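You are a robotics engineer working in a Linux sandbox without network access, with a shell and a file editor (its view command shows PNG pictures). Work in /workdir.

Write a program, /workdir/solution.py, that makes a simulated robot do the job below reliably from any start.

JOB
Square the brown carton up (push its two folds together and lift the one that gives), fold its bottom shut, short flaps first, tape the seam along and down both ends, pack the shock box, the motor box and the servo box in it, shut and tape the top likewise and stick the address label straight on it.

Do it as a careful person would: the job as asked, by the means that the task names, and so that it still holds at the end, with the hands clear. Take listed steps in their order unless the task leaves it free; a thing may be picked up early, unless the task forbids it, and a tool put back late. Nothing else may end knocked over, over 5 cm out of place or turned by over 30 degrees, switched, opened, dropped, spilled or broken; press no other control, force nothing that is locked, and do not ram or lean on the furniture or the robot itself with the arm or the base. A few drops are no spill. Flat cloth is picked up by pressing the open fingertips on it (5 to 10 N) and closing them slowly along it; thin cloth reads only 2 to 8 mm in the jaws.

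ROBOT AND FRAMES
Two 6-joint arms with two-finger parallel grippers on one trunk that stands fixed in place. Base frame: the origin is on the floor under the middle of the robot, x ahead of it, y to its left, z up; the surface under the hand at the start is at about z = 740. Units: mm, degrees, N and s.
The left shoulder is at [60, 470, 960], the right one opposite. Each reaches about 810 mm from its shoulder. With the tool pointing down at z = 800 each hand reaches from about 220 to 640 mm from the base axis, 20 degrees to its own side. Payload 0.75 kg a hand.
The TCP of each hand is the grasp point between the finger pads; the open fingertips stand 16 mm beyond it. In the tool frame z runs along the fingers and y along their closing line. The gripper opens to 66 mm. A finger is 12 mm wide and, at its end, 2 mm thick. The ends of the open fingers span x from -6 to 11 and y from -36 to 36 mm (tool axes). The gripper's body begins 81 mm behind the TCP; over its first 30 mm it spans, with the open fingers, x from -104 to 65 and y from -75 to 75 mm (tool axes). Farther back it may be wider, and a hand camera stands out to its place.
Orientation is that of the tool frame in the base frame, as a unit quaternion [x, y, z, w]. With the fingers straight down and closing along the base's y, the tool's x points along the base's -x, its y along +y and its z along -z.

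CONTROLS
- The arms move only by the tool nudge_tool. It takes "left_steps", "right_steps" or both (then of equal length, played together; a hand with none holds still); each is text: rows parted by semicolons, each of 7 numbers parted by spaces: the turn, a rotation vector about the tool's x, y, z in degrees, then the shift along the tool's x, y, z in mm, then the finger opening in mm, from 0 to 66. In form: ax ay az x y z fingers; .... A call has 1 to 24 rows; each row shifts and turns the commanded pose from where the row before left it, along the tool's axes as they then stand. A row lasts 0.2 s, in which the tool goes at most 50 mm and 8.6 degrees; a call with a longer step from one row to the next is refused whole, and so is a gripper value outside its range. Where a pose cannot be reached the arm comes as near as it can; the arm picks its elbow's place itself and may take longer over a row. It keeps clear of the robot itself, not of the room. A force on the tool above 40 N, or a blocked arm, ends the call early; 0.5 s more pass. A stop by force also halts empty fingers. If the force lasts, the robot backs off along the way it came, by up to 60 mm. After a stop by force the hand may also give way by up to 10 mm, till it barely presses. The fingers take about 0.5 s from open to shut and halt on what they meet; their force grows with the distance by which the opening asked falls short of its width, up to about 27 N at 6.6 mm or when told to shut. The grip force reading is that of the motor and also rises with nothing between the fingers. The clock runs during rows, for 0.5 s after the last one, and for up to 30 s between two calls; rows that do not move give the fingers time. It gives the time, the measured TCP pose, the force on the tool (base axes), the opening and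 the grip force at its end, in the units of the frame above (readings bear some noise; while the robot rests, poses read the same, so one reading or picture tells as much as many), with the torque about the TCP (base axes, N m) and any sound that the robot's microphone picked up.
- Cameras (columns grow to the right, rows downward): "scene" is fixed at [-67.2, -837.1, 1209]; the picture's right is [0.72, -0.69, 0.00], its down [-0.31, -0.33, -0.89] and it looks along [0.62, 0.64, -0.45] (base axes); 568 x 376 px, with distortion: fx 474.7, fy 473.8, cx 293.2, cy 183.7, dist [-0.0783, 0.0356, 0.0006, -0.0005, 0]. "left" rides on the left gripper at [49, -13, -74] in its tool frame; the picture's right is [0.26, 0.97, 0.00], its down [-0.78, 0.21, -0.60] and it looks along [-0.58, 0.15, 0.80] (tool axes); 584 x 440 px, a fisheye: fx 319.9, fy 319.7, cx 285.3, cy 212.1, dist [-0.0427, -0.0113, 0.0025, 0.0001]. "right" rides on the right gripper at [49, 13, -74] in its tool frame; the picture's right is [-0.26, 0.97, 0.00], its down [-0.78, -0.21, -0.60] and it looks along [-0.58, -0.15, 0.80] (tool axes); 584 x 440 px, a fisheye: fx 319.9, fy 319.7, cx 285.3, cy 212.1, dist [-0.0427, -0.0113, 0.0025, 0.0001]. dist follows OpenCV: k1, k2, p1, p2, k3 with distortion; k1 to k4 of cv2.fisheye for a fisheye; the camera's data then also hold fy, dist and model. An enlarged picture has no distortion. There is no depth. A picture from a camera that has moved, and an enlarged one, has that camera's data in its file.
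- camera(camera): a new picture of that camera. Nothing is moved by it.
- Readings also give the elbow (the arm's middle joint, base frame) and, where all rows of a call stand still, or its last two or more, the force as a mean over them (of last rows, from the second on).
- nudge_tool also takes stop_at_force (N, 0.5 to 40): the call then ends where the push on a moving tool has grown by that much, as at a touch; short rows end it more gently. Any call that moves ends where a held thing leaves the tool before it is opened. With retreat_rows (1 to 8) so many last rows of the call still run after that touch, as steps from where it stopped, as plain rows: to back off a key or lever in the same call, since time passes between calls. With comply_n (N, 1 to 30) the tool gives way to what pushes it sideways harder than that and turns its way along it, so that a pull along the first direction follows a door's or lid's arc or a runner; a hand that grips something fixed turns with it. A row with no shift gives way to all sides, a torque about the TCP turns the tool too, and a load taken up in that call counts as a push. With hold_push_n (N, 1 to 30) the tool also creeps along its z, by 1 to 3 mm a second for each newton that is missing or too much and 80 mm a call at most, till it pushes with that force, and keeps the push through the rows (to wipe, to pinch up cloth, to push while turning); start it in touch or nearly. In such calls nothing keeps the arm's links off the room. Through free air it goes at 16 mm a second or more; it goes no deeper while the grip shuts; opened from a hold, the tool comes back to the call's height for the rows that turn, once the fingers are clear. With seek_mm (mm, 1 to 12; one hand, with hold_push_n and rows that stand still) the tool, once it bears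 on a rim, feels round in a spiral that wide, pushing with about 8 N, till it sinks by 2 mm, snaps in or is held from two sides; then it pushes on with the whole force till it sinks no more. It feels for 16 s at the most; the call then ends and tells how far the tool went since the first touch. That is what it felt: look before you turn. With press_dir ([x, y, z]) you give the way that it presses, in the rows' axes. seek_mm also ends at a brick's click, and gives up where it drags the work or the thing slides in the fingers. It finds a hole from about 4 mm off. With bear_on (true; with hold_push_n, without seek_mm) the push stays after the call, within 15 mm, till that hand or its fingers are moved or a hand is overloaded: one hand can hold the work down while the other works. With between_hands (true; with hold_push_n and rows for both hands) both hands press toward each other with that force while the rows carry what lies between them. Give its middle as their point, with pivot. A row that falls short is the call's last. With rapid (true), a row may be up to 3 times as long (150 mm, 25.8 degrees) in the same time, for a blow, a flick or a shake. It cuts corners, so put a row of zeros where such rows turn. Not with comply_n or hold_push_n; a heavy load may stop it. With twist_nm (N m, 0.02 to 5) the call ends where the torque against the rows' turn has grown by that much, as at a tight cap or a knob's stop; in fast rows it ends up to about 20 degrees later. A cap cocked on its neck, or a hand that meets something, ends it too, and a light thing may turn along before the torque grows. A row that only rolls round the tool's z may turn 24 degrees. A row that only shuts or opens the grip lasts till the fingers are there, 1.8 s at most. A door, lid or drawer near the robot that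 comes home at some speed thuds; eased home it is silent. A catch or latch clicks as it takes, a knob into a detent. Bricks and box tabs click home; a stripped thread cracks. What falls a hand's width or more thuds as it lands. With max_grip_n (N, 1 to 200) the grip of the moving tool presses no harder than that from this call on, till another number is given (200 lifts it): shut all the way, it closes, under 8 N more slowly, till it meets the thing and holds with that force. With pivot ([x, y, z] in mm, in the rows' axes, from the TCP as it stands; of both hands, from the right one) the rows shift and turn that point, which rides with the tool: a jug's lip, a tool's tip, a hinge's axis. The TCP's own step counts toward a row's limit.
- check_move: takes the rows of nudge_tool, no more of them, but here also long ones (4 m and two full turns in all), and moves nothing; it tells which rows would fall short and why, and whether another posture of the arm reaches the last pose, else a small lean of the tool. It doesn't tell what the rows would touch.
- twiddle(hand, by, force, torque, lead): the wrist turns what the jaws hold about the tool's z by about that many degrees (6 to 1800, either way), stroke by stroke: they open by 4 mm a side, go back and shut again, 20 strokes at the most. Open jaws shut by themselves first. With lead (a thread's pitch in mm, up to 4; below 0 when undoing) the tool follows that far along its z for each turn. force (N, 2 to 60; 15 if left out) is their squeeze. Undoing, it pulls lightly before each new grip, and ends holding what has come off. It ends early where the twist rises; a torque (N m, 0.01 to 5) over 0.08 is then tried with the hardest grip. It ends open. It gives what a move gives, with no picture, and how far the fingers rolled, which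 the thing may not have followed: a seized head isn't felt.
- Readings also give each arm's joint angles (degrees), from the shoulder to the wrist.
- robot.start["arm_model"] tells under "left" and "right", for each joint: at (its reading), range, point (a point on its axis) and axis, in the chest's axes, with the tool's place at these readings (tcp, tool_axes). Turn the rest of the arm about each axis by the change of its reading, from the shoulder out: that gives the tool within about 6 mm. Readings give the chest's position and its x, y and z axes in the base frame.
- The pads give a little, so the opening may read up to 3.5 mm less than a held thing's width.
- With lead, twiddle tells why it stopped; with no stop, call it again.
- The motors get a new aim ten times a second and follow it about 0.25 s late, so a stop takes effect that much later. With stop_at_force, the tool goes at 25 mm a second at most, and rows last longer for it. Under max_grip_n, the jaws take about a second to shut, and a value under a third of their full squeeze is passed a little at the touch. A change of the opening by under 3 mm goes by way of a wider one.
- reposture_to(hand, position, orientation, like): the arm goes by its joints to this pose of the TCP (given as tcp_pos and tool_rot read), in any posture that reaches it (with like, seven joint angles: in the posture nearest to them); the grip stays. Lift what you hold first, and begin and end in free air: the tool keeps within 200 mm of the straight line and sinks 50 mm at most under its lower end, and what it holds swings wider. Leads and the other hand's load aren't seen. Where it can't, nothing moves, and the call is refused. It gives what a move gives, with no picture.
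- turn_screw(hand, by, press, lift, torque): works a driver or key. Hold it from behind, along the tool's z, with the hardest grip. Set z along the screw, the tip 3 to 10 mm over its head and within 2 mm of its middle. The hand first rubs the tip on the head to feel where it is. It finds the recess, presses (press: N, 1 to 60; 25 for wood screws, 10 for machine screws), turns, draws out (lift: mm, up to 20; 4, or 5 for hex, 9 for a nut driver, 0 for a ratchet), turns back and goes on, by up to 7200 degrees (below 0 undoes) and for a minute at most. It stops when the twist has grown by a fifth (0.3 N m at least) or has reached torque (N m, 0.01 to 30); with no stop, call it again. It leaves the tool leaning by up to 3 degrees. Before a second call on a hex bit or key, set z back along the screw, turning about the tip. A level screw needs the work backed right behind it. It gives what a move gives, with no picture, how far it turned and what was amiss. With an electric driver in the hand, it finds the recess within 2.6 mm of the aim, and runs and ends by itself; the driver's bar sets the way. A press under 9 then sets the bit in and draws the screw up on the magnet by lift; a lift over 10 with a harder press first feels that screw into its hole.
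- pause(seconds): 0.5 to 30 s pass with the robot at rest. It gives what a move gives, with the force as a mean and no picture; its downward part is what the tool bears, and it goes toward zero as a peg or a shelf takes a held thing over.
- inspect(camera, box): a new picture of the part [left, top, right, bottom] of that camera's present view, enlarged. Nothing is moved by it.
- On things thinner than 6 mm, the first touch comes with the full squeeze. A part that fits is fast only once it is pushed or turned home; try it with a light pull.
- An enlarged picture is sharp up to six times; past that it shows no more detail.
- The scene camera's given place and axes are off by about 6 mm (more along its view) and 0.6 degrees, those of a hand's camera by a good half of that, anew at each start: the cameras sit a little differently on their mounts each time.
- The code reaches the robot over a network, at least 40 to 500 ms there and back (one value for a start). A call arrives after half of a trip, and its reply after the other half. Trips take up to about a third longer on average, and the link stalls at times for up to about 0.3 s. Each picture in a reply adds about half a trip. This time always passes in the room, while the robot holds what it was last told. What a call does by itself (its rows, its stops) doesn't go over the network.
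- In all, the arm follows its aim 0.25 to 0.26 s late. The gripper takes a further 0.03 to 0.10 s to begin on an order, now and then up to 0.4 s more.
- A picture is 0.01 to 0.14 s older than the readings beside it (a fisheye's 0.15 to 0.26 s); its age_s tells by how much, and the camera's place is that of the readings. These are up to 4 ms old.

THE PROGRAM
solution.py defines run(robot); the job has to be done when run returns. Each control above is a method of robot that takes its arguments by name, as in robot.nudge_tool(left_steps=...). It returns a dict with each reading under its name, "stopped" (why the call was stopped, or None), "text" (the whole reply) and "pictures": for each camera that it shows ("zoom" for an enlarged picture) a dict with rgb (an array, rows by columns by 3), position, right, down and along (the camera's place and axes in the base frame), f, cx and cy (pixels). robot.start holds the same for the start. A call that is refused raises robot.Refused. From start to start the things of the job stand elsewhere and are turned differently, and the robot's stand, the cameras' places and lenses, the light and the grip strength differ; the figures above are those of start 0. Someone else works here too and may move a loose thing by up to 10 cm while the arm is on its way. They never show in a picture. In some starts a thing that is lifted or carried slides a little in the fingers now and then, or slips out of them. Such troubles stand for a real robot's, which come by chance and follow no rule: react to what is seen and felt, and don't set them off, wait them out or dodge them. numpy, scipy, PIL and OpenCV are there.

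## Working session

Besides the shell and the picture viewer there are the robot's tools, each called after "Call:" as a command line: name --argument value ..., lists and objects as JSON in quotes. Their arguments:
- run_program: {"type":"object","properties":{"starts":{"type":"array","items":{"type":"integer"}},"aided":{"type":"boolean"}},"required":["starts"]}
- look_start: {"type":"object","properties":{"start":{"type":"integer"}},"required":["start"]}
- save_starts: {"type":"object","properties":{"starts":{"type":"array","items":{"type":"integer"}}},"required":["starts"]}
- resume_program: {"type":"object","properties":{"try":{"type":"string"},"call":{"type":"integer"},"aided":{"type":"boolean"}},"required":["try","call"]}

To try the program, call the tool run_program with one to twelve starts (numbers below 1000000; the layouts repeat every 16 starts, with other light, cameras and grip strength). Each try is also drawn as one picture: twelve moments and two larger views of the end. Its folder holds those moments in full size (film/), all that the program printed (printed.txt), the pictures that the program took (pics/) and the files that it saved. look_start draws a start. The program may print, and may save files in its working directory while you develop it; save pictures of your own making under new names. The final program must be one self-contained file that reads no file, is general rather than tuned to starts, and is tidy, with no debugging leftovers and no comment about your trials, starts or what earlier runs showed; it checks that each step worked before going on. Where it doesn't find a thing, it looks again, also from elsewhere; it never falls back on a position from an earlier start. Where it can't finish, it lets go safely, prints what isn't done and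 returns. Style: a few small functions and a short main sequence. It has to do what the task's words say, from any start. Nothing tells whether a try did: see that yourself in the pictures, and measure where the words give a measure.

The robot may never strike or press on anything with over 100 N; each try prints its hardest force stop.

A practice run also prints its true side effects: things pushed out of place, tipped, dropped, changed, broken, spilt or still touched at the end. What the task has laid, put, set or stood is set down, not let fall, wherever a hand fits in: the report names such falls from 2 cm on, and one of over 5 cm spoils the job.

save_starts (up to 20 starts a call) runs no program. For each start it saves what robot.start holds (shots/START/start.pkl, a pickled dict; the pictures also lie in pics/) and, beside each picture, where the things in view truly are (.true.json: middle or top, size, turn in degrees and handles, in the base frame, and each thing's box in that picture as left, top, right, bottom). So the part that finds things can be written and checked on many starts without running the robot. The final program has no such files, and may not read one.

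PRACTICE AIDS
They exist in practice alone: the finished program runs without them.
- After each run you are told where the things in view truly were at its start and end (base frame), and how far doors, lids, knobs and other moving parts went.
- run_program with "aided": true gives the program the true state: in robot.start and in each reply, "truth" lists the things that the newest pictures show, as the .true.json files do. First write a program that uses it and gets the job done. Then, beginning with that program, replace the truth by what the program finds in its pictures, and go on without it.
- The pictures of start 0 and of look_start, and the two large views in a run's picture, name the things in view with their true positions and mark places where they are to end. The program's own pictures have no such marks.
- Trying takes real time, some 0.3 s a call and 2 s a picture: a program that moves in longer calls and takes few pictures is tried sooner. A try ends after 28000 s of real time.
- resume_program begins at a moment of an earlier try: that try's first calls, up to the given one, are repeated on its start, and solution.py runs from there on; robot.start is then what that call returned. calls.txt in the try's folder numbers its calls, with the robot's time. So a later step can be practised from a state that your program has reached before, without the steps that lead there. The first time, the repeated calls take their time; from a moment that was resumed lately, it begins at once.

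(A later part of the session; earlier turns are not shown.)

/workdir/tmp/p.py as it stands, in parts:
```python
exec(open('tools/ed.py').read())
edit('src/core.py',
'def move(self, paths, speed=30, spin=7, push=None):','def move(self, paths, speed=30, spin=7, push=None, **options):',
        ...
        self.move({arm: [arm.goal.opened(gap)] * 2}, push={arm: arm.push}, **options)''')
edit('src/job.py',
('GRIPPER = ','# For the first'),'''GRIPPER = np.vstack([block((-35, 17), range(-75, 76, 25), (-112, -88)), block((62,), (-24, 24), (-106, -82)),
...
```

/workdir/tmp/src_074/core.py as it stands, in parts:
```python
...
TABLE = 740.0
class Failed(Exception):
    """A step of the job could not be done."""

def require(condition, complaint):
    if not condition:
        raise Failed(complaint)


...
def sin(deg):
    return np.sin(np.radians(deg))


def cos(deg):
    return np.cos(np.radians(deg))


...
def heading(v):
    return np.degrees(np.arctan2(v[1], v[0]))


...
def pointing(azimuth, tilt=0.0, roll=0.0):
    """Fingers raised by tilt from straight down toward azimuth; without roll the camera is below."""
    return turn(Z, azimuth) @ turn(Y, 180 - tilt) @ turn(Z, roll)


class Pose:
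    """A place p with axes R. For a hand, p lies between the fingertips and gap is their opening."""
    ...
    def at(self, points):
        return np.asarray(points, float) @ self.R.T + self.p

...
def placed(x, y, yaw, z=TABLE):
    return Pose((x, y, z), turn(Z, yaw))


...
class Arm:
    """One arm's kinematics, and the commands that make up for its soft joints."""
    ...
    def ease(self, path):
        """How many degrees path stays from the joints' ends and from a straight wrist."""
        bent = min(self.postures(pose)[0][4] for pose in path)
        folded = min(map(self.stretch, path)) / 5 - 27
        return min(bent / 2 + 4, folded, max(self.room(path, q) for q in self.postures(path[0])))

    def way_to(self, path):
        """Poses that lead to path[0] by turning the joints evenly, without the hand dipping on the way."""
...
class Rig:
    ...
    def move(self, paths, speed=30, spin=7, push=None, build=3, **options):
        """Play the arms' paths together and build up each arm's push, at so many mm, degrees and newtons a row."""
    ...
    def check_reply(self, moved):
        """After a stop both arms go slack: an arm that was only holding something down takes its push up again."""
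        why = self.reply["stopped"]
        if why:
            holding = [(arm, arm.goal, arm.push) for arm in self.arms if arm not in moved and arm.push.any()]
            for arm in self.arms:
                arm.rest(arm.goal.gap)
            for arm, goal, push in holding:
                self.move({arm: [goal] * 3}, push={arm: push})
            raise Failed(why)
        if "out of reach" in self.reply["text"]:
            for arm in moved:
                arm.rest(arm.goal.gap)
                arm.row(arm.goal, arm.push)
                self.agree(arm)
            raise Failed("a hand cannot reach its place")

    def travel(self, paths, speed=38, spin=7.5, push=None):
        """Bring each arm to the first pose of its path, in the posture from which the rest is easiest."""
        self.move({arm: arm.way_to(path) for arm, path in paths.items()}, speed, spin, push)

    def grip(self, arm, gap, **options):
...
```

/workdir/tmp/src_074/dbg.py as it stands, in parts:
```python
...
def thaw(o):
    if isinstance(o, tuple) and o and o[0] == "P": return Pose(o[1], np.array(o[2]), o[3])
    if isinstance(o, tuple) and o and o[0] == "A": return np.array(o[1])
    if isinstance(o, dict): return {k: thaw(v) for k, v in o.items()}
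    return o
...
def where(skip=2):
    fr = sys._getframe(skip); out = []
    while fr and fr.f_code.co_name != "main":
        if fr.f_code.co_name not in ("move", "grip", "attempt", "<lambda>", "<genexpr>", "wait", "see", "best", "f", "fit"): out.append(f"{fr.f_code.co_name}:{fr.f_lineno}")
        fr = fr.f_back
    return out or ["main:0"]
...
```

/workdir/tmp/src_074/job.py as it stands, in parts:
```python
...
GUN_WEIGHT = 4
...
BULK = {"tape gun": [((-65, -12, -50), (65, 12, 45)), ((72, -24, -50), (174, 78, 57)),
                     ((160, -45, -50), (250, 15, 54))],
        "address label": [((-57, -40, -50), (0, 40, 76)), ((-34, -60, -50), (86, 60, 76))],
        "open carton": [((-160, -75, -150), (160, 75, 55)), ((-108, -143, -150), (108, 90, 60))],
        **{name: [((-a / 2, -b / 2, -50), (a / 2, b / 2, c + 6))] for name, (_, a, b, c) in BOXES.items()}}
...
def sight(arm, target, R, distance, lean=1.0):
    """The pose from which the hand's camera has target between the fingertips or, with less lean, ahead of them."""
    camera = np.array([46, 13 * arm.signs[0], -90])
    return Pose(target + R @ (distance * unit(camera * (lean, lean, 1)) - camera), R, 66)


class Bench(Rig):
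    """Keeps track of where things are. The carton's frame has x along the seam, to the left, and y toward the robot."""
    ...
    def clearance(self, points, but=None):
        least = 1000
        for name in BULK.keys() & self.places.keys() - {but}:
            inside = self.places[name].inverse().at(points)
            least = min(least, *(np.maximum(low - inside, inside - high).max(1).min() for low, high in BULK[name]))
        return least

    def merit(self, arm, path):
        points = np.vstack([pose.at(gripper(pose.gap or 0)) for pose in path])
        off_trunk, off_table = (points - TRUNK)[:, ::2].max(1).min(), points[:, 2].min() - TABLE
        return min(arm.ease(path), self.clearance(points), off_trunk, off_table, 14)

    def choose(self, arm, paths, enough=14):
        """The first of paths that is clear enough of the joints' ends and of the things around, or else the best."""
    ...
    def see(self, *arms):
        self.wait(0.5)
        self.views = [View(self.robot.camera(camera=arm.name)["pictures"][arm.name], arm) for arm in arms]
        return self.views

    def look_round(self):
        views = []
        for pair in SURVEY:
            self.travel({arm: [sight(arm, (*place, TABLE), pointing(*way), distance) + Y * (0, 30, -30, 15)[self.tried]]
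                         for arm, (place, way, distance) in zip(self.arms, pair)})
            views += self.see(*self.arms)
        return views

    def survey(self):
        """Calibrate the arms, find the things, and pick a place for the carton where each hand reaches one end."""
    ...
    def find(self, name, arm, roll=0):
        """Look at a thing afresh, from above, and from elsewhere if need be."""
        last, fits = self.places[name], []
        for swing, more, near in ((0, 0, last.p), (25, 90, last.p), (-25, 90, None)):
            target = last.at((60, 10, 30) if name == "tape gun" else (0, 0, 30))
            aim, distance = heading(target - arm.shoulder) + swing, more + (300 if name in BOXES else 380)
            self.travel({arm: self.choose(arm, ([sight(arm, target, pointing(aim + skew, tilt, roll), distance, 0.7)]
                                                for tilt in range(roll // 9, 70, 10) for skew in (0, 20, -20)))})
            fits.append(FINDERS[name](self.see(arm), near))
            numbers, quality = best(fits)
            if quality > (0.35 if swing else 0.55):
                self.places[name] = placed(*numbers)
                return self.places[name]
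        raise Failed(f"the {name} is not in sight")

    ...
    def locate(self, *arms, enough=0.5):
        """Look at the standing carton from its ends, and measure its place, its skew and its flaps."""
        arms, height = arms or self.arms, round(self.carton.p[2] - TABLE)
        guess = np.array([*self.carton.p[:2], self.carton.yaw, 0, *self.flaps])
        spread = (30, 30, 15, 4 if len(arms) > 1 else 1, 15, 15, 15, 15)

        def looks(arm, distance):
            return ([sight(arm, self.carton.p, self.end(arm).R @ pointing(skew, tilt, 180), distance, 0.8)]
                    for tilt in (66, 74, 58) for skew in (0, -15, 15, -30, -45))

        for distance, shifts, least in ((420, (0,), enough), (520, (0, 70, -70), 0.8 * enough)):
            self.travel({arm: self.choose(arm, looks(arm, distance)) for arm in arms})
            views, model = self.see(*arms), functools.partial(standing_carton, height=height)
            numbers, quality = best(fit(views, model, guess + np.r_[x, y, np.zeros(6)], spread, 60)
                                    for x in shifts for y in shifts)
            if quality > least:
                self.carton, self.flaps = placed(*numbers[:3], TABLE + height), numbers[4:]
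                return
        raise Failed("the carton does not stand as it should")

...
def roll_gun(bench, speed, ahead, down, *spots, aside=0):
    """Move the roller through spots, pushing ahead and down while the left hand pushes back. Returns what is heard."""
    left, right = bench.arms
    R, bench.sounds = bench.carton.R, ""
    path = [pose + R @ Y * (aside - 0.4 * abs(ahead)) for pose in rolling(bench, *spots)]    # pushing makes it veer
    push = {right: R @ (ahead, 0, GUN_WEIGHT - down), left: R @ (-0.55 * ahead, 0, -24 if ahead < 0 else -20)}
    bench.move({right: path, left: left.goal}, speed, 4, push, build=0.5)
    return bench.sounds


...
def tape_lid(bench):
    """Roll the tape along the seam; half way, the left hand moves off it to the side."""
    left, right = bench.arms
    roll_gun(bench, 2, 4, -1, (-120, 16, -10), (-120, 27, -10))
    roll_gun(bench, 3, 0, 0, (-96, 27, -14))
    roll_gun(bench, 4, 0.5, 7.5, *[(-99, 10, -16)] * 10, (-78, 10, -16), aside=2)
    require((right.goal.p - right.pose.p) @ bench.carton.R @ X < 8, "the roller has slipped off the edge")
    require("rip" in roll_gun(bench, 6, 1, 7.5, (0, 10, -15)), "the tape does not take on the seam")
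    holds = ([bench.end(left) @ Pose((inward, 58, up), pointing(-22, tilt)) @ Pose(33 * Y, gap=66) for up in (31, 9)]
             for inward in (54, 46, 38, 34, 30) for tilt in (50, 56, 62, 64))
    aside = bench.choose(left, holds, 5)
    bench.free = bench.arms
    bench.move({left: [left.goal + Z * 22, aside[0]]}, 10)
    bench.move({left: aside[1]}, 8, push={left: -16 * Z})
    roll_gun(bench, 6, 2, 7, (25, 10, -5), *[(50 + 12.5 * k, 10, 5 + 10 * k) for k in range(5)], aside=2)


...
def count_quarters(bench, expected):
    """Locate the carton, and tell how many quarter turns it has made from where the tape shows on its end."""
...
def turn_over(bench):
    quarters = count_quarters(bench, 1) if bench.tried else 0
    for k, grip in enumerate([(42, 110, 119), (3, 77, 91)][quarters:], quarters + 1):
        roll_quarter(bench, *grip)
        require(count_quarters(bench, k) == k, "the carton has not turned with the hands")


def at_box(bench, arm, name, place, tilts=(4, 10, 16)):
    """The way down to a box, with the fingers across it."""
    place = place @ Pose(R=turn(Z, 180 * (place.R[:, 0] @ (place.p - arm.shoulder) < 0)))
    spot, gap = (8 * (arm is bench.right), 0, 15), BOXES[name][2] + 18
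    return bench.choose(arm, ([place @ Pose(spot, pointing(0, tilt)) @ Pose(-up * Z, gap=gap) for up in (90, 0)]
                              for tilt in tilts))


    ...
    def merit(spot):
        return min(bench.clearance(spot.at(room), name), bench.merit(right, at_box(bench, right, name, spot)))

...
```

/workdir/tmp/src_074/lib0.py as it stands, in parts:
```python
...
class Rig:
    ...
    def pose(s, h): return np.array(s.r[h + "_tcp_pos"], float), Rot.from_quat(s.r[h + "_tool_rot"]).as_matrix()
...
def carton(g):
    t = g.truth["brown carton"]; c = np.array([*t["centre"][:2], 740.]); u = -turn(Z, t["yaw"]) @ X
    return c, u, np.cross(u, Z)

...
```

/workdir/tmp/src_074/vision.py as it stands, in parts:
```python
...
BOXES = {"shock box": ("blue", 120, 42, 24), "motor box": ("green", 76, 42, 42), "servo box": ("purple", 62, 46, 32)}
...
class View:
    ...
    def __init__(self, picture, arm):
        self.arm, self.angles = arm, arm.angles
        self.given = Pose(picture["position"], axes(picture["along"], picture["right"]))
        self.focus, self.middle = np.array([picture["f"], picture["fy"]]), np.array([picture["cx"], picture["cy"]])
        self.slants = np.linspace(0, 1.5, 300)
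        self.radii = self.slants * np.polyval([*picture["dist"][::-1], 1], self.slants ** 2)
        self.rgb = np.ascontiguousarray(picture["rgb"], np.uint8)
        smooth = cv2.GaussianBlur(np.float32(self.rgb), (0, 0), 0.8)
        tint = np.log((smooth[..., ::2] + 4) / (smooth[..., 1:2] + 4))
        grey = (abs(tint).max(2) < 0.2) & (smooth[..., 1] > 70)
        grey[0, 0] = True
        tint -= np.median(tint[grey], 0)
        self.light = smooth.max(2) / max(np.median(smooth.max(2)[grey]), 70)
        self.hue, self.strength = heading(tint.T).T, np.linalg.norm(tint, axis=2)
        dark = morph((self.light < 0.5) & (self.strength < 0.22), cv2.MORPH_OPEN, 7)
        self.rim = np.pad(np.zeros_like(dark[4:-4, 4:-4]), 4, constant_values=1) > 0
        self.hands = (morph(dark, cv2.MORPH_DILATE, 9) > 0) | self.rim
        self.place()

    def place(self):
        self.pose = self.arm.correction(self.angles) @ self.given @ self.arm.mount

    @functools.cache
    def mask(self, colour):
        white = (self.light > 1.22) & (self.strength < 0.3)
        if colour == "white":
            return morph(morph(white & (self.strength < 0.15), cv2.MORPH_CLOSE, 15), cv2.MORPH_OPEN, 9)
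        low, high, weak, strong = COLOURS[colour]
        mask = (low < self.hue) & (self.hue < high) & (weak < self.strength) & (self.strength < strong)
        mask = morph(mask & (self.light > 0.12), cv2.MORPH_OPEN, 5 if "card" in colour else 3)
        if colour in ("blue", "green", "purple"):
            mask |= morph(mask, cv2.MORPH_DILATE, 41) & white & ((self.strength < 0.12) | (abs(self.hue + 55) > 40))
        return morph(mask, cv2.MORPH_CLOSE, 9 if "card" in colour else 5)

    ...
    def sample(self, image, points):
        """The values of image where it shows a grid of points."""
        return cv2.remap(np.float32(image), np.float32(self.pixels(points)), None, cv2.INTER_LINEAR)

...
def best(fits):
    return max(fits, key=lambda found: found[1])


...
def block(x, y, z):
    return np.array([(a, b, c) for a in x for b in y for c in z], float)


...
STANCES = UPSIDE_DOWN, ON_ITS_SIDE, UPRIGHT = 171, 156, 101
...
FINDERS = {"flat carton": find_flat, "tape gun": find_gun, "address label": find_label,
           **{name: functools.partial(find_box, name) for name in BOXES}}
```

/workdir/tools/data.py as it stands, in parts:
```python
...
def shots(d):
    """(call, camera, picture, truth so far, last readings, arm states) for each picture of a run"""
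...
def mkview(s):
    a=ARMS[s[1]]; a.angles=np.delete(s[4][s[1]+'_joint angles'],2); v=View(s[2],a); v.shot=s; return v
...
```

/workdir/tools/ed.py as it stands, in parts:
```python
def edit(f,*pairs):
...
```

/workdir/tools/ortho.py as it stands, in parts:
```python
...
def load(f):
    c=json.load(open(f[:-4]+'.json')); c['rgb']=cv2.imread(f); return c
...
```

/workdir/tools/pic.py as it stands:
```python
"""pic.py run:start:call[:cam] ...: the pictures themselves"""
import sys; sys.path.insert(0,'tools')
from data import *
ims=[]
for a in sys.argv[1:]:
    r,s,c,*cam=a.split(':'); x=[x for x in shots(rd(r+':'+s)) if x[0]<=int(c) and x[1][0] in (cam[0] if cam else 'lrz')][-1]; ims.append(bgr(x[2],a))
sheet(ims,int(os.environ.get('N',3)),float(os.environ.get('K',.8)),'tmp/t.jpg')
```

```bash
cd /workdir; python3 tools/v.py 74:6401 t 236 330 | cut -c1-170; python3 tools/v.py 74:6401 m 260 330 | grep -E "take_box|bring" | cut -c1-150; python3 tools/v.py 74:6400 tm 312 345 | cut -c1-170; python3 - <<'E'
import pickle
for r,nm,lo,hi in (('6401','shock box',0,340),('6400','servo box',300,350)):
    log,notes=pickle.load(open(f'runs/074_start{r}/log.pkl','rb')); last=None
    for e in log:
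        for t in e[3].get('truth',[]):
            if lo<e[0]<hi and t['name']==nm and (t['middle'],t['yaw'])!=last: last=(t['middle'],t['yaw']); print(r,e[0],last)
E
```

```text
runs/074_start6401 Trouble: the shock box is out of reach
Trouble: the shock box is out of reach
245 fit locate:713 pack:1339 [ 361.5 -225. 119.4 -2.1 -39.3 -10.4 -36.1 -65.5] q0.81 true [ 365. -220.] 119 @245
251 fit find_box:583 find:689 [394.9 78.5 -89.7] q0.83
251 fit find_box:583 find:689 [394.9 78.5 -89.7] q0.83
251 fit find_box:583 find:689 [394.9 78.5 -89.7] q0.83
251 FAIL require:20 take_box:1274 ('the shock box is out of reach',)
262 fit locate:713 [ 361.4 -225. 119.3 -2.1 -39.2 -10.3 -36.8 -65.8] q0.81 true [ 365. -220.] 119 @262
270 fit find_box:583 find:689 [393.2 71.9 -89.5] q0.86
270 fit find_box:583 find:689 [393.2 71.9 -89.5] q0.86
270 fit find_box:583 find:689 [393.2 71.9 -89.5] q0.86
282 fit locate:713 pack:1339 [ 361.7 -225.1 119.3 -2.2 -39.5 -10.4 -36.6 -65.7] q0.81 true [ 365. -220.] 119 @282
288 fit find_box:583 find:689 [394.2 78.3 -89.7] q0.77
288 fit find_box:583 find:689 [394.2 78.3 -89.7] q0.77
288 FAIL require:20 take_box:1274 ('the shock box is out of reach',)
299 fit locate:713 [ 361.5 -224.8 119.2 -2.2 -39.5 -10.4 -37. -66.1] q0.81 true [ 365. -220.] 119 @299
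307 fit find_box:583 find:689 [392.7 72. -89.7] q0.85
307 fit find_box:583 find:689 [392.7 72. -89.7] q0.85
307 fit find_box:583 find:689 [392.7 72. -89.7] q0.85
319 fit locate:713 pack:1339 [ 361.5 -225.2 119.3 -2.3 -39.6 -10.5 -35.9 -65.7] q0.81 true [ 365. -220.] 119 @319
325 fit find_box:583 find:689 [395.2 76.3 -90.5] q0.81
325 fit find_box:583 find:689 [395.2 76.3 -90.5] q0.81
325 fit find_box:583 find:689 [395.2 76.3 -90.5] q0.81
271 710s travel:293 take_box:1275 L[393 103 840] e[0.7 0.4 0.1] a0 g59.5 f[ 0 -1 2]
272 712s take_box:1276 L[393 72 755] e[-0.4 1.1 -0.8] a0 g59.5 f[-3 4 2]
273 714s take_box:1277 L[393 72 755] e[ 0.1 -0.4 -1. ] a0 g40.7 f[-2 2 2]
274 715s take_box:1279 L[393 92 811] e[-0.7 2.3 -5. ] a1 g40.7 f[ 5 -4 -4]
275 717s bring_box_ne:1316 L[390 70 755] e[-0.6 2.3 -1.1] a0 g40.7 f[-3 4 3]
276 718s bring_box_ne:1317 L[390 70 755] e[-0.5 2.2 -1.1] a0 g59.5 f[ 1 -1 1]
277 720s bring_box_ne:1319 L[390 101 840] e[-1.5 1. -2.1] a0 g59.5 f[ 5 -5 -3]
308 791s travel:293 take_box:1275 L[393 103 840] e[1.6 2.3 0.1] a0 g59.7 f[0 0 2]
309 793s take_box:1276 L[393 72 755] e[-0.4 2.7 -0.8] a0 g59.7 f[-4 4 2]
310 795s take_box:1277 L[393 72 755] e[ 0.1 1.5 -0.9] a0 g40.6 f[-4 3 3]
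311 797s take_box:1279 L[393 93 811] e[ 0.3 2.3 -2.9] a0 g40.6 f[ 4 -4 -4]
312 799s bring_box_ne:1316 L[390 70 755] e[ 0.6 2.1 -0.5] a0 g40.6 f[-4 4 2]
313 801s bring_box_ne:1317 L[390 70 755] e[ 0.4 1.7 -0.5] a0 g59.7 f[1 0 0]
314 803s bring_box_ne:1319 L[390 101 840] e[ 0.7 0.7 -3.8] a0 g59.7 f[ 6 -4 -3]
326 838s travel:293 take_box:1275 R[395 59 842] e[-1.6 -1.8 -1.4] a0 g60.1 f[-5 -6 0]
327 840s take_box:1276 R[395 84 755] e[-2.3 -5. -0.4] a1 g60.1 f[-6 -9 2]
328 842s take_box:1277 R[395 84 755] e[-2.8 -4.5 -0.4] a1 g40.7 f[-7 -9 1]
329 844s take_box:1279 R[395 68 813] e[-1.8 -2.8 -7.6] a1 g40.7 f[ 8 11 -4]
runs/074_start6400 Trouble: the right hand does not hold the servo box
317 fit find_box:583 find:689 [326.9 -7.4 -58. ] q0.77
317 fit find_box:583 find:689 [326.9 -7.4 -57.9] q0.77
317 fit find_box:583 find:689 [326.9 -7.4 -58. ] q0.77
320 FAIL require:20 check_hold:309 ('the right hand does not hold the servo box',)
331 fit locate:713 [ 365.9 -267.8 115.4 -1.7 -42.9 -11. -36.5 -63.2] q0.80 true [ 364. -267.] 114 @331
338 fit locate:713 pack:1339 [ 366. -268. 115.4 -1.8 -42.9 -11.1 -37. -63.5] q0.80 true [ 364. -267.] 114 @338
344 fit find_box:583 find:689 [275.9 -42.2 -60.2] q0.90
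312 946s travel:293 park:734 L[ 367 261 1034] e[ 1.8 -0.2 0.8] a1 g63.9 f[ 4 -3 1]
313 949s travel:293 park:734 L[ 340 380 1020] e[1. 0.1 1.6] a0 g63.9 f[ 5 -1 2]
314 955s travel:293 find:687 R[ 363 -142 981] e[-1.2 1.4 -2.1] a0 g65.5 f[-4 -3 -2]
315 958s travel:293 find:687 R[289 -49 961] e[-0.6 0.7 -1.7] a0 g65.5 f[-2 -4 -1]
318 964s travel:293 take_box:1275 R[326 -6 845] e[ 0.3 0.8 -1.1] a0 g65.5 f[-4 -6 0]
319 967s take_box:1276 R[323 -1 755] e[1.4 1. 1.7] a1 g65.2 f[-1 -4 5]
320 969s take_box:1277 R[323 -1 755] e[-0.9 0.1 -2.1] a0 g0.1 f[-2 -5 0]
321 970s let_go:742 L[ 340 380 1020] e[-1.1 1.6 0.1] a0 g63.9 f[ 2 -1 0]
322 974s let_go:748 L[ 326 387 1202] e[ 1.1 1.6 -1.6] a1 g63.9 f[-3 2 -6]
324 978s let_go:742 R[323 -1 755] e[-0.8 0.8 -2.8] a0 g11.9 f[2 4 0]
325 982s let_go:748 R[308 -33 949] e[ 0.7 -1.2 -3.1] a0 g11.9 f[ 2 2 -3]
327 990s travel:293 locate:711 L[ 363 29 1121] e[-0.9 0.5 -1.3] a1 g63.9 f[0 1 2] R[ 419 -367 1024] e[-0. -0.9 -0.6] a0 g65.9 f[7 0 0]
328 994s travel:293 locate:711 L[ 356 -41 1064] e[-1.4 -0.2 0.7] a0 g63.9 f[ 1 -1 2] R[ 379 -496 1064] e[ 0.4 -0.7 0.6] a1 g65.9 f[ 4 -3 0]
332 1003s travel:293 shows_inside:1325 R[ 313 -261 991] e[-0.1 0.4 -0.4] a0 g65.9 f[4 4 1]
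335 1012s travel:293 locate:711 L[ 356 -40 1064] e[-1.9 -0.5 -3.3] a0 g63.9 f[-1 0 1] R[ 379 -495 1064] e[-0.6 -1.6 0.2] a0 g65.9 f[1 0 1]
339 1022s travel:293 park:734 L[ 367 262 1033] e[0.1 1.4 0.9] a0 g63.9 f[ 4 -3 0]
340 1025s travel:293 park:734 L[ 340 380 1020] e[0.8 1.2 1.1] a0 g63.9 f[ 4 -1 1]
341 1031s travel:293 find:687 R[ 362 -140 981] e[-1.9 0. 0.1] a0 g65.9 f[-3 -3 0]
342 1033s travel:293 find:687 R[286 -47 961] e[-2. -0.7 -0.9] a0 g65.9 f[-3 -6 -1]
345 1039s travel:293 take_box:1275 R[275 -41 845] e[0.4 0.2 0.1] a0 g65.9 f[1 0 3]Traceback (most recent call last):
  File "<stdin>", line 6, in <module>
KeyError: 'middle'
```

```bash
cd /workdir; cat > tmp/q.py <<'E'
import sys; sys.path.insert(0,'tools')
from data import *
import glob,re
def bench_at(e):
    st=thaw(e[4]); g=Bench.__new__(Bench); g.arms=g.left,g.right=Arm('left',-1),Arm('right',1); vars(g).update(st['g'])
    for a in g.arms: vars(a).update(st[a.name])
    return g
if __name__=='__main__':
  for d in sorted(glob.glob('runs/07[134]_start*')):
    try: log,notes=pickle.load(open(d+'/log.pkl','rb'))
    except Exception: continue
    s=d[5:]
    for i,e in enumerate(log):
        if e[1]=='nudge_tool' and 'right_steps' in e[2] and e[5][0].startswith('take_box') and log[i-1][5][0].startswith('travel'):
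            g=bench_at(e); R=g.right; s+=' | %d,%d ease %.0f'%(*R.goal.p[:2],R.ease([R.goal@Pose(-90*Z),R.goal]))
    print(s)
E
python3 tmp/q.py; cp tmp/q.py tools/bn.py
```

```text
071_start3200
071_start3201 | 393,85 ease -3 | 313,95 ease 9 | 353,44 ease 13
071_start3205 | 449,21 ease 7 | 378,30 ease 17 | 326,3 ease 20
071_start3207 | 325,18 ease 17 | 323,18 ease 17 | 323,18 ease 17
071_start3208 | 325,36 ease 13 | 349,17 ease 15 | 349,18 ease 15
071_start3209 | 333,63 ease 12 | 304,-19 ease 26 | 425,-247 ease 24
071_start3212 | 432,2 ease 10 | 335,33 ease 19 | 329,2 ease 20
071_start3213 | 434,24 ease 9 | 336,35 ease 16 | 335,-9 ease 18
071_start3214
071_start3215 | 469,5 ease 4 | 437,-33 ease 11 | 380,53 ease 10
073_start4802 | 330,38 ease 12 | 349,19 ease 15 | 351,22 ease 14
073_start4803 | 400,49 ease 9 | 325,-19 ease 23 | 483,-5 ease 4
073_start4804 | 338,10 ease 15 | 420,-2 ease -0 | 344,22 ease 15 | 351,43 ease 14
073_start4805 | 471,-40 ease 0 | 462,-44 ease 11 | 385,31 ease 16 | 323,-39 ease 27
073_start4806 | 323,34 ease 12 | 335,59 ease 13 | 335,58 ease 13
073_start4807 | 326,17 ease 17 | 321,19 ease 17 | 321,20 ease 17
073_start4808 | 325,35 ease 13 | 330,37 ease 13 | 348,40 ease 15
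073_start4812
073_start4814
074_start6400 | 326,0 ease 20 | 324,0 ease 20 | 322,0 ease 21 | 271,-35 ease 29
074_start6401 | 395,84 ease -3 | 314,96 ease 8 | 354,44 ease 13
074_start6403
074_start6404 | 324,19 ease 15 | 338,12 ease 15 | 326,25 ease 15
074_start6405 | 454,-41 ease 11 | 381,31 ease 17 | 426,-41 ease 16
074_start6409 | 334,62 ease 12 | 333,64 ease 11 | 335,64 ease 11
074_start6411 | 411,60 ease 7 | 318,19 ease 18 | 328,-14 ease 22
074_start6412 | 430,3 ease 11 | 334,35 ease 19 | 326,5 ease 20
074_start6415 | 471,1 ease 5 | 331,-48 ease 25 | 380,45 ease 12
```

```bash
cd /workdir; cat > tmp/q.py <<'E'
import sys; sys.path.insert(0,'tools')
from bn import *
log,notes=pickle.load(open('runs/074_start6401/log.pkl','rb'))
e=[e for e in log if 'take_box' in ' '.join(e[5])][0]; g=bench_at(e); name='shock box'; left,right=g.arms
for k,v in g.places.items(): print(k,v.p.round(),round(v.yaw))
_, length, width, _ = BOXES[name]
room = block(np.linspace(-length / 2, length / 2, 5), (-width / 2 - 20, 0, width / 2 + 20), (0,))
room2 = np.vstack([block(np.linspace(-length / 2, length / 2, 5), (-width / 2 - 4, 0, width / 2 + 4), (0,)),block((-15,20),(-width / 2 - 20, width / 2 + 20),(0,))])
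out=[]
for y in range(-50,100,10):
  for x in range(230,480,10):
    for yaw in (-120,-105,-90,-75,-60,-45,-30,0):
        s=placed(x,y,yaw); c=g.clearance(s.at(room),name); c2=g.clearance(s.at(room2),name)
        if c2>0 and np.hypot(*(s.p - right.shoulder)[:2]) < 640:
            p=at_box(g,right,name,s); out.append((round(min(c2,g.merit(right,p)),1),x,y,yaw,round(c),round(c2),round(right.ease(p)),round(g.merit(left,at_box(g,left,name,s,(12,20,28))))))
for o in sorted(out)[::-1][:14]: print(*o)
print(BULK)
E
python3 tmp/q.py; python3 tools/pic.py 74:6401:251 74:6401:244 74:6401:270
```

```text
flat carton [ 457. -277.  740.] -2
tape gun [ 309. -646.  740.] 0
address label [489. -17. 740.] 0
shock box [378. 160. 740.] -76
motor box [314.  84. 740.] -79
servo box [286. 196. 740.] -81
open carton [ 361. -225.  841.] 119
14 270 0 -30 8 16 24 -1
12.7 260 0 -30 13 16 24 3
12.4 270 0 -45 12 12 24 6
11.9 260 -10 -30 4 12 26 -5
11.0 250 20 -30 4 12 22 -7
11.0 250 10 -30 11 14 24 -7
11.0 250 0 -30 18 16 25 -7
10.8 280 0 -30 3 11 23 8
10.8 260 10 0 -5 11 23 4
10.4 270 10 -45 3 10 23 6
10.0 280 0 -60 -1 10 23 12
10.0 270 0 -75 1 15 24 8
9.9 280 10 -30 -1 10 21 8
9.7 260 10 -45 12 17 24 4
{'tape gun': [((-65, -12, -50), (65, 12, 45)), ((72, -24, -50), (174, 78, 57)), ((160, -45, -50), (250, 15, 54))], 'address label': [((-57, -40, -50), (0, 40, 76)), ((-34, -60, -50), (86, 60, 76))], 'open carton': [((-160, -75, -150), (160, 75, 55)), ((-108, -143, -150), (108, 90, 60))], 'shock box': [((-60.0, -21.0, -50), (60.0, 21.0, 30))], 'motor box': [((-38.0, -21.0, -50), (38.0, 21.0, 48))], 'servo box': [((-31.0, -23.0, -50), (31.0, 23.0, 38))]}
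```

View /workdir/tmp/t.jpg

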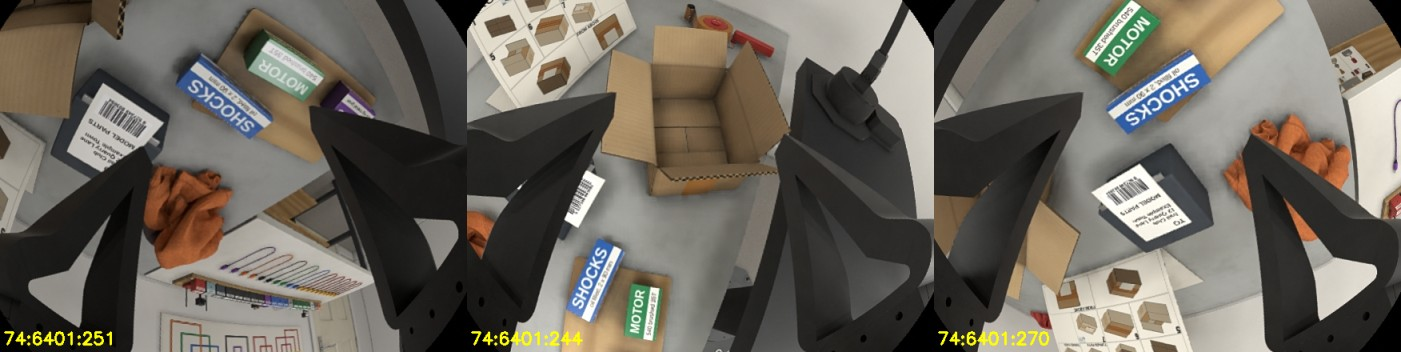

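```bash
cd /workdir; cat > tmp/e.py <<'E'
import sys; sys.path.insert(0,'tools')
from ed import edit
edit('src/core.py',
'''def require(condition''','''class OutOfReach(Failed):
    """A hand has fallen short of a pose."""


def require(condition''',
'''            raise Failed("a hand cannot reach its place")''','''            raise OutOfReach("a hand cannot reach its place")''',
'''        self.move({arm: arm.way_to(path) for arm, path in paths.items()}, speed, spin, push)
''','''        def go():
            self.move({arm: arm.way_to(path) for arm, path in paths.items()}, speed, spin, push)

        for _ in range(2):    # a wrist may stall where it passes through straight, and go on from there
            with contextlib.suppress(OutOfReach):
                return go()
        go()
''')
edit('src/vision.py',
'''        self.place()

    def place''','''        self.masks = {}
        self.place()

    def place''',
'''    @functools.cache
    def mask(self, colour):
''','''    def mask(self, colour):
        if colour not in self.masks:
            self.masks[colour] = self.pick(colour)
        return self.masks[colour]

    def pick(self, colour):
''')
edit('src/job.py',
'''    def look_round(self):''','''    def look_from(self, paths):
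        """Pictures from these poses, or from as near to them as the arms get."""
        with contextlib.suppress(OutOfReach):
            self.travel(paths)
        return self.see(*paths)

    def look_round(self):''',
('''            self.travel({arm: [sight(arm, (*place, TABLE)''','''        return views

    def survey'''),
'''            views += self.look_from({arm: [sight(arm, (*place, TABLE), pointing(*way), distance) + shift]
                                     for arm, (place, way, distance) in zip(self.arms, pair)})
''',
'''        views = []
        for pair''','''        views, shift = [], Y * (0, 30, -30, 15)[self.tried]
        for pair''',
('''        for swing, more, near in ((0, 0''','''            numbers, quality = best(fits)'''),
'''        anywhere = last.p if name == "address label" else None    # other things are as white as the label
        for swing, more, near in ((0, 0, last.p), (25, 90, last.p), (-25, 90, anywhere)):
            target = last.at((60, 10, 30) if name == "tape gun" else (0, 0, 30))
            aim, distance = heading(target - arm.shoulder) + swing, more + (300 if name in BOXES else 380)
            look = self.choose(arm, ([sight(arm, target, pointing(aim + skew, tilt, roll), distance, 0.7)]
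                                     for tilt in range(roll // 9, 70, 10) for skew in (0, 20, -20)))
            fits.append(FINDERS[name](self.look_from({arm: look}), near))
''',
'''            self.travel({arm: self.choose(arm, looks(arm, distance)) for arm in arms})
            views, model = self.see(*arms), functools.partial(standing_carton, height=height)
''','''            views = self.look_from({arm: self.choose(arm, looks(arm, distance)) for arm in arms})
''',
'''        spread = (30, 30, 15, 4 if len(arms) > 1 else 1, 15, 15, 15, 15)
''','''        spread = (30, 30, 15, 4 if len(arms) > 1 else 1, 15, 15, 15, 15)
        model = functools.partial(standing_carton, height=height)
''',
'''    push = {right: R @ (ahead, 0, GUN_WEIGHT - down), left: R @ (-0.55 * ahead, 0, -24 if ahead < 0 else -20)}
''','''    brace = max(-ahead, 0)    # held by a corner, the carton would swivel
    push = {right: R @ (ahead, 0, GUN_WEIGHT - down), left: R @ (-0.55 * ahead, 0.4 * brace, -20 - 0.5 * brace)}
''',
'''Pose((inward, 58, up)''','''Pose((inward, 56, up)''',
'''    quarters = count_quarters(bench, 1) if bench.tried else 0
''','''    quarters = count_quarters(bench, STANCES.index(round(bench.carton.p[2] - TABLE))) if bench.tried else 0
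''')
E
python3 tmp/e.py; sed -n '/^def bring_box_nearer/,/^def shows_inside/p;/^def stick_label/,/^# ---/p' src/job.py; python3 tools/mk.py :; cat > tmp/q.py <<'E'
import sys; sys.path.insert(0,'tools')
from bn import *
log,notes=pickle.load(open('runs/074_start6401/log.pkl','rb'))
e=[e for e in log if 'take_box' in ' '.join(e[5])][0]; g=bench_at(e); name='shock box'; left,right=g.arms
_, length, width, _ = BOXES[name]
room = block(np.linspace(-length / 2, length / 2, 5), (-width / 2 - 20, 0, width / 2 + 20), (0,))
for y in (-10,0,10):
  for x in (270,280,290,300,310):
    print(x,y,[(yaw,round(g.clearance(placed(x,y,yaw).at(room),name)),round(g.merit(right,at_box(g,right,name,placed(x,y,yaw)))),round(g.merit(left,at_box(g,left,name,placed(x,y,yaw),(12,20,28))))) for yaw in (-60,-45,-30,-15,0,15)])
E
python3 tmp/q.py
```

```text
def bring_box_nearer(bench, name):
    """The left hand sets a box down on a free spot that the right hand reaches."""
    left, right = bench.arms
    _, length, width, _ = BOXES[name]
    bench.park(right)
    place = bench.find(name, left)
    room = block(np.linspace(-length / 2, length / 2, 5), (-width / 2 - 20, 0, width / 2 + 20), (0,))

    def merit(spot):
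        return min(bench.clearance(spot.at(room), name), bench.merit(right, at_box(bench, right, name, spot)))

    spots = [placed(x, y, yaw) for y in range(-50, 90, 20) for x in range(330, 480, 20) for yaw in (-60, -90, -30)]
    spots = [spot for spot in spots
             if bench.clearance(spot.at(room), name) > 0 and np.hypot(*(spot.p - right.shoulder)[:2]) < 635]
    require(spots, f"there is no room to hand the {name} over")
    spot = max(spots, key=merit)
    path = bench.choose(left, (at_box(bench, left, name, place, [tilt]) + at_box(bench, left, name, spot, [tilt])
                               for tilt in (12, 20, 28)))
    take_box(bench, left, name, path)
    bench.move({left: [path[3] @ Pose(-up * Z) for up in (60, 0)]}, 16)
    bench.grip(left, width + 18)
    bench.places[name] = spot
    bench.move({left: path[2]})


def shows_inside(bench, name, along):
def stick_label(bench):
    """The left hand peels the label off by its overhang and lays it along the carton; the right presses it down."""
    left, right = bench.arms
    bench.park(right)
    feeder, top = bench.find("address label", left), bench.end(left) @ Pose((100, 18, 7))
    peel = ((-100, 100, 40), (-85, 0, 40), (-47, 0, 40), (-47, 0, 20), (-47, 0, 0), (-47, 0, 0),
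            (-44, 30, 0), (-35, 70, 0), (-35, 150, 0))
    lay = (-28, 120, 0), (-28, 55, 0), (-36, 40, 3), (-43, 20, 7), (-46, 5, 10)
    hands = [pointing(skew, 77, roll) for skew in (0, -20, 20, -32) for roll in (90, -90)]
    path = bench.choose(left, ([feeder @ Pose((x, 0, 75 + z), R, gap) for x, z, gap in peel]
                               + [top @ Pose((x, 0, z), turn(Y, dip) @ R, 0) for x, z, dip in lay] for R in hands))

    def dab(x, up):
        return top @ Pose((x, 0, up), pointing(180, 35), 30)

    def press(*places):
        for x in places:
            bench.move({right: [right.goal + Z * 15, dab(x, 15)]}, 12)
            bench.move({right: dab(x, 0)}, 5, push={right: -6 * Z})

    bench.travel({left: path})
    bench.move({left: path[1]})
    bench.move({left: path[2:9]}, 8)
    bench.travel({left: path[9:]}, 20)
    bench.travel({right: [sight(right, top.p, top.R @ pointing(180, 50, 180), 340, 0.8)]})
    numbers, quality = fit(bench.see(right), lambda n: hanging_label(top @ Pose((-28, 0, 117)), n),
                           (-10, 0, 0, 20, 30), (6, 6, 8, 20, 20), 20)
    askew = numbers[2] if quality > 0.5 and abs(numbers[2]) > 4 else 0
    bench.move({left: [Pose(pose.p, turn(Z, -askew) @ pose.R) for pose in path[10:]]}, 6)
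    bench.travel({right: [dab(90, 70), dab(-48, 0)]})
    press(45, 10)
    bench.grip(left, 8)
    bench.move({left: left.goal + top.R @ (-40, 0, 3)}, 5)
    bench.move({left: left.goal + top.R @ (-60, 0, 80)})
    press(-20, -48)
    bench.move({right: [right.goal + Z * 20, dab(40, 120)]}, 15)
    bench.locate()
    numbers, quality = find_label(bench.views, top.p, top.p[2] - TABLE)
    require(quality > 0.3 and np.linalg.norm(numbers[:2] - top.p[:2]) < 45, "the label is not on the carton")
    if abs(wrap(numbers[2] - top.yaw, 180)) > 8:
        print("Not done: the label is not straight")


# ---------------------------------------------------------------- the job
270 -10 [(-60, 11, 9, 4), (-45, 3, 6, 5), (-30, -1, 7, -2), (-15, 1, -1, -1), (0, 7, -2, -1), (15, 0, -5, -5)]
280 -10 [(-60, 6, 5, 6), (-45, -2, 2, 6), (-30, -6, 2, 1), (-15, -4, 1, 4), (0, 2, -7, 0), (15, 2, -10, -5)]
290 -10 [(-60, 1, 1, 11), (-45, -7, -3, 11), (-30, -10, -3, 9), (-15, -9, -4, 5), (0, 0, -12, 2), (15, 4, -15, -8)]
300 -10 [(-60, -9, -4, 11), (-45, -12, -8, 9), (-30, -15, -8, 8), (-15, -9, -9, 11), (0, 7, -17, -3), (15, 6, -12, -13)]
310 -10 [(-60, -17, -9, 8), (-45, -17, -13, 5), (-30, -19, -5, 5), (-15, 0, -14, 6), (0, 2, -21, -8), (15, 5, -14, -18)]
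270 0 [(-60, 9, 9, 4), (-45, 12, 13, 6), (-30, 8, 14, -1), (-15, 9, 8, 6), (0, 1, 7, 7), (15, -9, 4, 4)]
280 0 [(-60, -1, 14, 12), (-45, 7, 10, 9), (-30, 3, 11, 8), (-15, 4, 7, 8), (0, 3, 2, 7), (15, -7, -1, 2)]
290 0 [(-60, -2, 9, 11), (-45, 1, 5, 11), (-30, -2, 6, 9), (-15, 0, 5, 11), (0, 5, -3, 7), (15, -4, -6, 1)]
300 0 [(-60, -11, 4, 11), (-45, -6, 0, 11), (-30, -7, 1, 14), (-15, -4, 0, 14), (0, 1, -8, 6), (15, -2, -3, -4)]
310 0 [(-60, -21, -1, 10), (-45, -8, -4, 11), (-30, -12, 0, 11), (-15, 5, -5, 14), (0, 3, -13, 1), (15, 0, -6, -9)]
270 10 [(-60, 7, 13, 7), (-45, 3, 14, 6), (-30, 9, 14, 7), (-15, 2, 13, 6), (0, -3, 11, 9), (15, -19, 10, 6)]
280 10 [(-60, -3, 14, 14), (-45, 5, 14, 14), (-30, -1, 14, 8), (-15, 4, 12, 13), (0, -7, 11, 11), (15, -11, 7, 8)]
290 10 [(-60, -12, 14, 14), (-45, -1, 14, 12), (-30, -1, 14, 14), (-15, -2, 14, 14), (0, -5, 6, 13), (15, -11, 3, 6)]
300 10 [(-60, -13, 13, 11), (-45, -11, 9, 11), (-30, 1, 10, 14), (-15, -5, 9, 14), (0, -3, 1, 14), (15, -11, 2, 5)]
310 10 [(-60, -19, 8, 10), (-45, -14, 4, 11), (-30, -8, 7, 14), (-15, -3, 4, 14), (0, -7, -4, 9), (15, -9, 1, 0)]
```

```bash
cd /workdir; sed -n 1,40p tools/data.py; cat > tmp/q.py <<'E'
import sys; sys.path.insert(0,'tools')
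from bn import *
ims=[]
for r in ('6401','6403','6415','6404','6409','6412'):
    d='runs/074_start'+r; S=[s for s in shots(d) if s[1] in('left','right') and s[0]<36]
    log,notes=pickle.load(open(d+'/log.pkl','rb')); g=bench_at(log[40])
    print(S[0][:2],[type(x) for x in S[0]]); break
E
python3 tmp/q.py
```

```text
import sys,json,pickle,glob,os,cv2,numpy as np
exec(''.join(open(f'src/{p}.py').read() for p in ('core','vision','job') if os.path.exists(f'src/{p}.py')))
np.set_printoptions(precision=1,suppress=True,linewidth=220)
def shots(d):
    """(call, camera, picture, truth so far, last readings, arm states) for each picture of a run"""
    log=pickle.load(open(d+'/log.pkl','rb')); log=log[0] if isinstance(log,tuple) else log; T={}; out=[]; rd=None
    fs=[f for f in sorted(glob.glob(d+'/pics/*.png'),key=lambda f:int(os.path.basename(f).split('_')[0])) if '/000_' not in f]
    es=[e for e in log if e[1] in('camera','inspect')]; fs=fs[-len(es):]; k=0
    for e in log:
        if 'left_tcp_pos' in e[3]: rd=e[3]
        if e[1] in('camera','inspect'):
            T={**T,**{t['name'].replace('brown carton ',''):dict(t,call=e[0]) for t in e[3].get('truth',[])}}
            c=json.load(open(fs[k][:-4]+'.json')); c['rgb']=cv2.imread(fs[k])[...,::-1]; c['file']=fs[k]; k+=1
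            out.append((e[0],e[2]['camera'] if e[1]=='camera' else 'zoom',c,T,rd,e[4],e[5:] and e[5]))
    return out
def draw(im,v,solids,col=(0,255,0)):
    for s in solids:
        c=v.pose.inverse().at(s); n=len(c); sides=np.cross(c[:,None],c).reshape(-1,3)
        for k in np.where(((sides@c.T).max(1)<1e-3)&sides.any(1))[0]:
            cv2.polylines(im,[np.int32(np.clip(v.pixels(np.linspace(s[k//n],s[k%n],12)),-999,999)*8)],False,col,1,cv2.LINE_AA,3)
def sheet(ims,cols=4,scale=.7,f='tmp/m.jpg'):
    ims=[cv2.resize(i,(int(584*scale),int(440*scale)),interpolation=cv2.INTER_AREA) for i in ims]; ims+=[ims[0]*0]*(-len(ims)%cols)
    cv2.imwrite(f,np.vstack([np.hstack(ims[i:i+cols]) for i in range(0,len(ims),cols)]),[1,90])
def bgr(c,label=''):
    im=np.ascontiguousarray(c['rgb'][...,::-1]); cv2.putText(im,str(label),(4,430),0,.7,(0,255,255),2); return im

ARMS={'left':Arm('left',-1),'right':Arm('right',1)}
def mkview(s):
    a=ARMS[s[1]]; a.angles=np.delete(s[4][s[1]+'_joint angles'],2); v=View(s[2],a); v.shot=s; return v
def cal(d):
    """calibrate ARMS from a survey run (cached)"""
    f='tmp/cal_'+os.path.basename(d)+'.pkl'
    S=shots(d); Ls=[mkview(s) for s in S if s[1]=='left']; Rs=[mkview(s) for s in S if s[1]=='right']
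    if not os.path.exists(f):
        for a in ARMS.values(): a.offsets=np.zeros(6); a.mount=Pose()
        [v.place() for v in Ls+Rs]
        V=[Rs[i] for i in (8,1,2,7,6,5,3)]+[Ls[i] for i in (1,4,7,2,8,10,9)]
        print('cal',calibrate(list(ARMS.values()),V,find_flat(V[:7])[0]))
        pickle.dump([(a.offsets,a.mount.p,a.mount.R) for a in ARMS.values()],open(f,'wb'))
    for a,(o,p,R) in zip(ARMS.values(),pickle.load(open(f,'rb'))): a.offsets,a.mount=o,Pose(p,R)
(6, 'left') [<class 'int'>, <class 'str'>, <class 'dict'>, <class 'dict'>, <class 'dict'>, <class 'dict'>, <class 'list'>]
```

```bash
cd /workdir; cat > tmp/q.py <<'E'
import sys; sys.path.insert(0,'tools')
from bn import *
ims=[]
for r in ('6401','6403','6415','6404','6409','6412'):
    d='runs/074_start'+r; S=[s for s in shots(d) if s[1] in('left','right') and s[0]<36]
    log,notes=pickle.load(open(d+'/log.pkl','rb')); g=bench_at(log[40]); ARMS.update(left=g.left,right=g.right)
    V=[mkview(s) for s in S]
    grid=np.stack(np.meshgrid(np.arange(120,700,2.5),np.arange(400,-760,-2.5),[740]),-1)[:,:,0]
    st=np.array([np.where(v.sample(~v.hands,grid)[...,None]>.9,v.sample(v.rgb,grid),np.nan) for v in V])
    im=np.uint8(np.nan_to_num(np.nanmedian(st,0)))[...,::-1].copy()
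    for x in range(200,500,50): cv2.line(im,(int((x-120)/2.5),0),(int((x-120)/2.5),464),(0,255,0) if x%100 else (0,0,255),1)
    cv2.putText(im,r,(150,455),0,.7,(0,255,255),2); ims.append(im)
cv2.imwrite('tmp/t.jpg',np.hstack(ims))
E
python3 tmp/q.py 2>/dev/null
```

```text
(no output)
```

View /workdir/tmp/t.jpg

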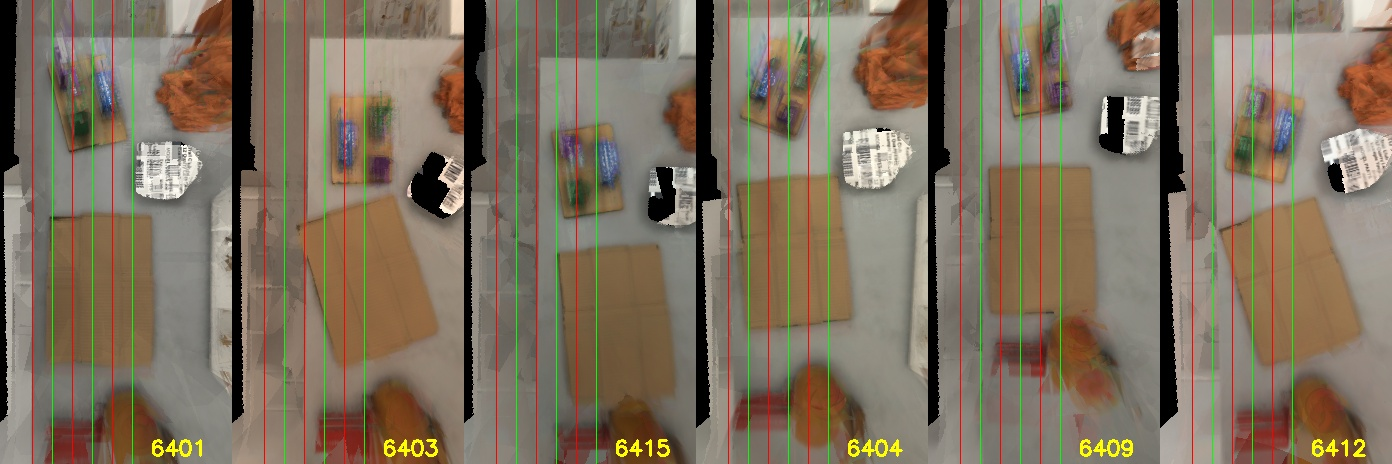

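```bash
cd /workdir; cat > tmp/q.py <<'E'
import numpy as np
from scipy.optimize import linprog
def normals(N,cop):
    A=np.c_[np.ones(4),P].T; b=N*np.r_[1,cop]
    n=np.linalg.lstsq(A,b,rcond=None)[0]
    if n.min()<0:
        k=n.argmin(); i=[j for j in range(4) if j!=k]; n=np.zeros(4); n[i]=np.linalg.solve(A[:,i],b)
    return n
D=np.array([(np.cos(a),np.sin(a)) for a in np.linspace(0,2*np.pi,25)[:-1]])
def mu_needed(F,L,inward,H=171,W=1.0,ya=57,Ry=0,Rz=-1):
    loads=[((104-inward,-ya,H+7),L),((107,0,H-25),(-F,Ry,Rz)),((0,0,H/2),(0,0,-W))]
    f=sum(np.array(b,float) for a,b in loads); m=sum(np.cross(a,b) for a,b in loads)
    N=-f[2]; cop=np.array([m[1]/N,-m[0]/N]); n=normals(N,cop)
    if n.min()<-1e-6: return 9
    Aeq=np.zeros((3,9)); 
    for i in range(4): Aeq[0,2*i]=1; Aeq[1,2*i+1]=1; Aeq[2,2*i]=-P[i,1]; Aeq[2,2*i+1]=P[i,0]
    Aub=np.zeros((96,9))
    for i in range(4): Aub[24*i:24*i+24,2*i:2*i+2]=D; Aub[24*i:24*i+24,8]=-n[i]
    r=linprog(np.eye(9)[8],Aub,np.zeros(96),Aeq,-np.array([f[0],f[1],m[2]]),bounds=[(None,None)]*9)
    return r.x[8] if r.success else 9
for xn in (-18,40):
  P=np.array([(xn,76),(104,-76),(-104,76),(-104,-76.)])
  for F in (8,6):
    print('near support to',xn,'F',F,' rows Fx=-2,0,2,4.4,6 ; cols Fy=-2,0,1,2,3,4,6')
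    for Fx in (-2,0,2,4.4,6): print('  ',' '.join('%.2f'%mu_needed(F,(Fx,Fy,-24),26) for Fy in (-2,0,1,2,3,4,6)))
E
python3 tmp/q.py
```

```text
near support to -18 F 8  rows Fx=-2,0,2,4.4,6 ; cols Fy=-2,0,1,2,3,4,6
   0.43 0.42 0.42 0.42 0.43 0.44 0.47
   0.37 0.35 0.35 0.35 0.36 0.37 0.41
   0.37 0.31 0.30 0.30 0.31 0.32 0.35
   0.47 0.37 0.33 0.30 0.27 0.27 9.00
   0.58 0.44 0.39 0.34 9.00 9.00 9.00
near support to -18 F 6  rows Fx=-2,0,2,4.4,6 ; cols Fy=-2,0,1,2,3,4,6
   0.34 0.33 0.33 0.34 0.35 0.36 0.40
   0.30 0.27 0.27 0.27 0.28 0.30 0.34
   0.34 0.27 0.24 0.22 0.23 0.25 9.00
   0.45 0.33 0.29 0.25 9.00 9.00 9.00
   0.60 0.41 9.00 9.00 9.00 9.00 9.00
near support to 40 F 8  rows Fx=-2,0,2,4.4,6 ; cols Fy=-2,0,1,2,3,4,6
   0.42 0.42 0.41 0.42 0.43 0.44 0.47
   0.37 0.35 0.35 0.35 0.36 0.38 0.41
   0.36 0.30 0.29 0.30 0.31 0.32 0.36
   0.45 0.35 0.30 0.27 0.26 0.27 0.32
   0.55 0.40 0.35 0.30 0.26 0.26 0.30
near support to 40 F 6  rows Fx=-2,0,2,4.4,6 ; cols Fy=-2,0,1,2,3,4,6
   0.34 0.33 0.33 0.34 0.35 0.36 0.40
   0.29 0.27 0.27 0.27 0.29 0.30 0.35
   0.33 0.25 0.22 0.22 0.23 0.25 0.30
   0.43 0.30 0.26 0.22 0.20 0.22 0.27
   0.56 0.36 0.30 0.25 0.21 9.00 9.00
```

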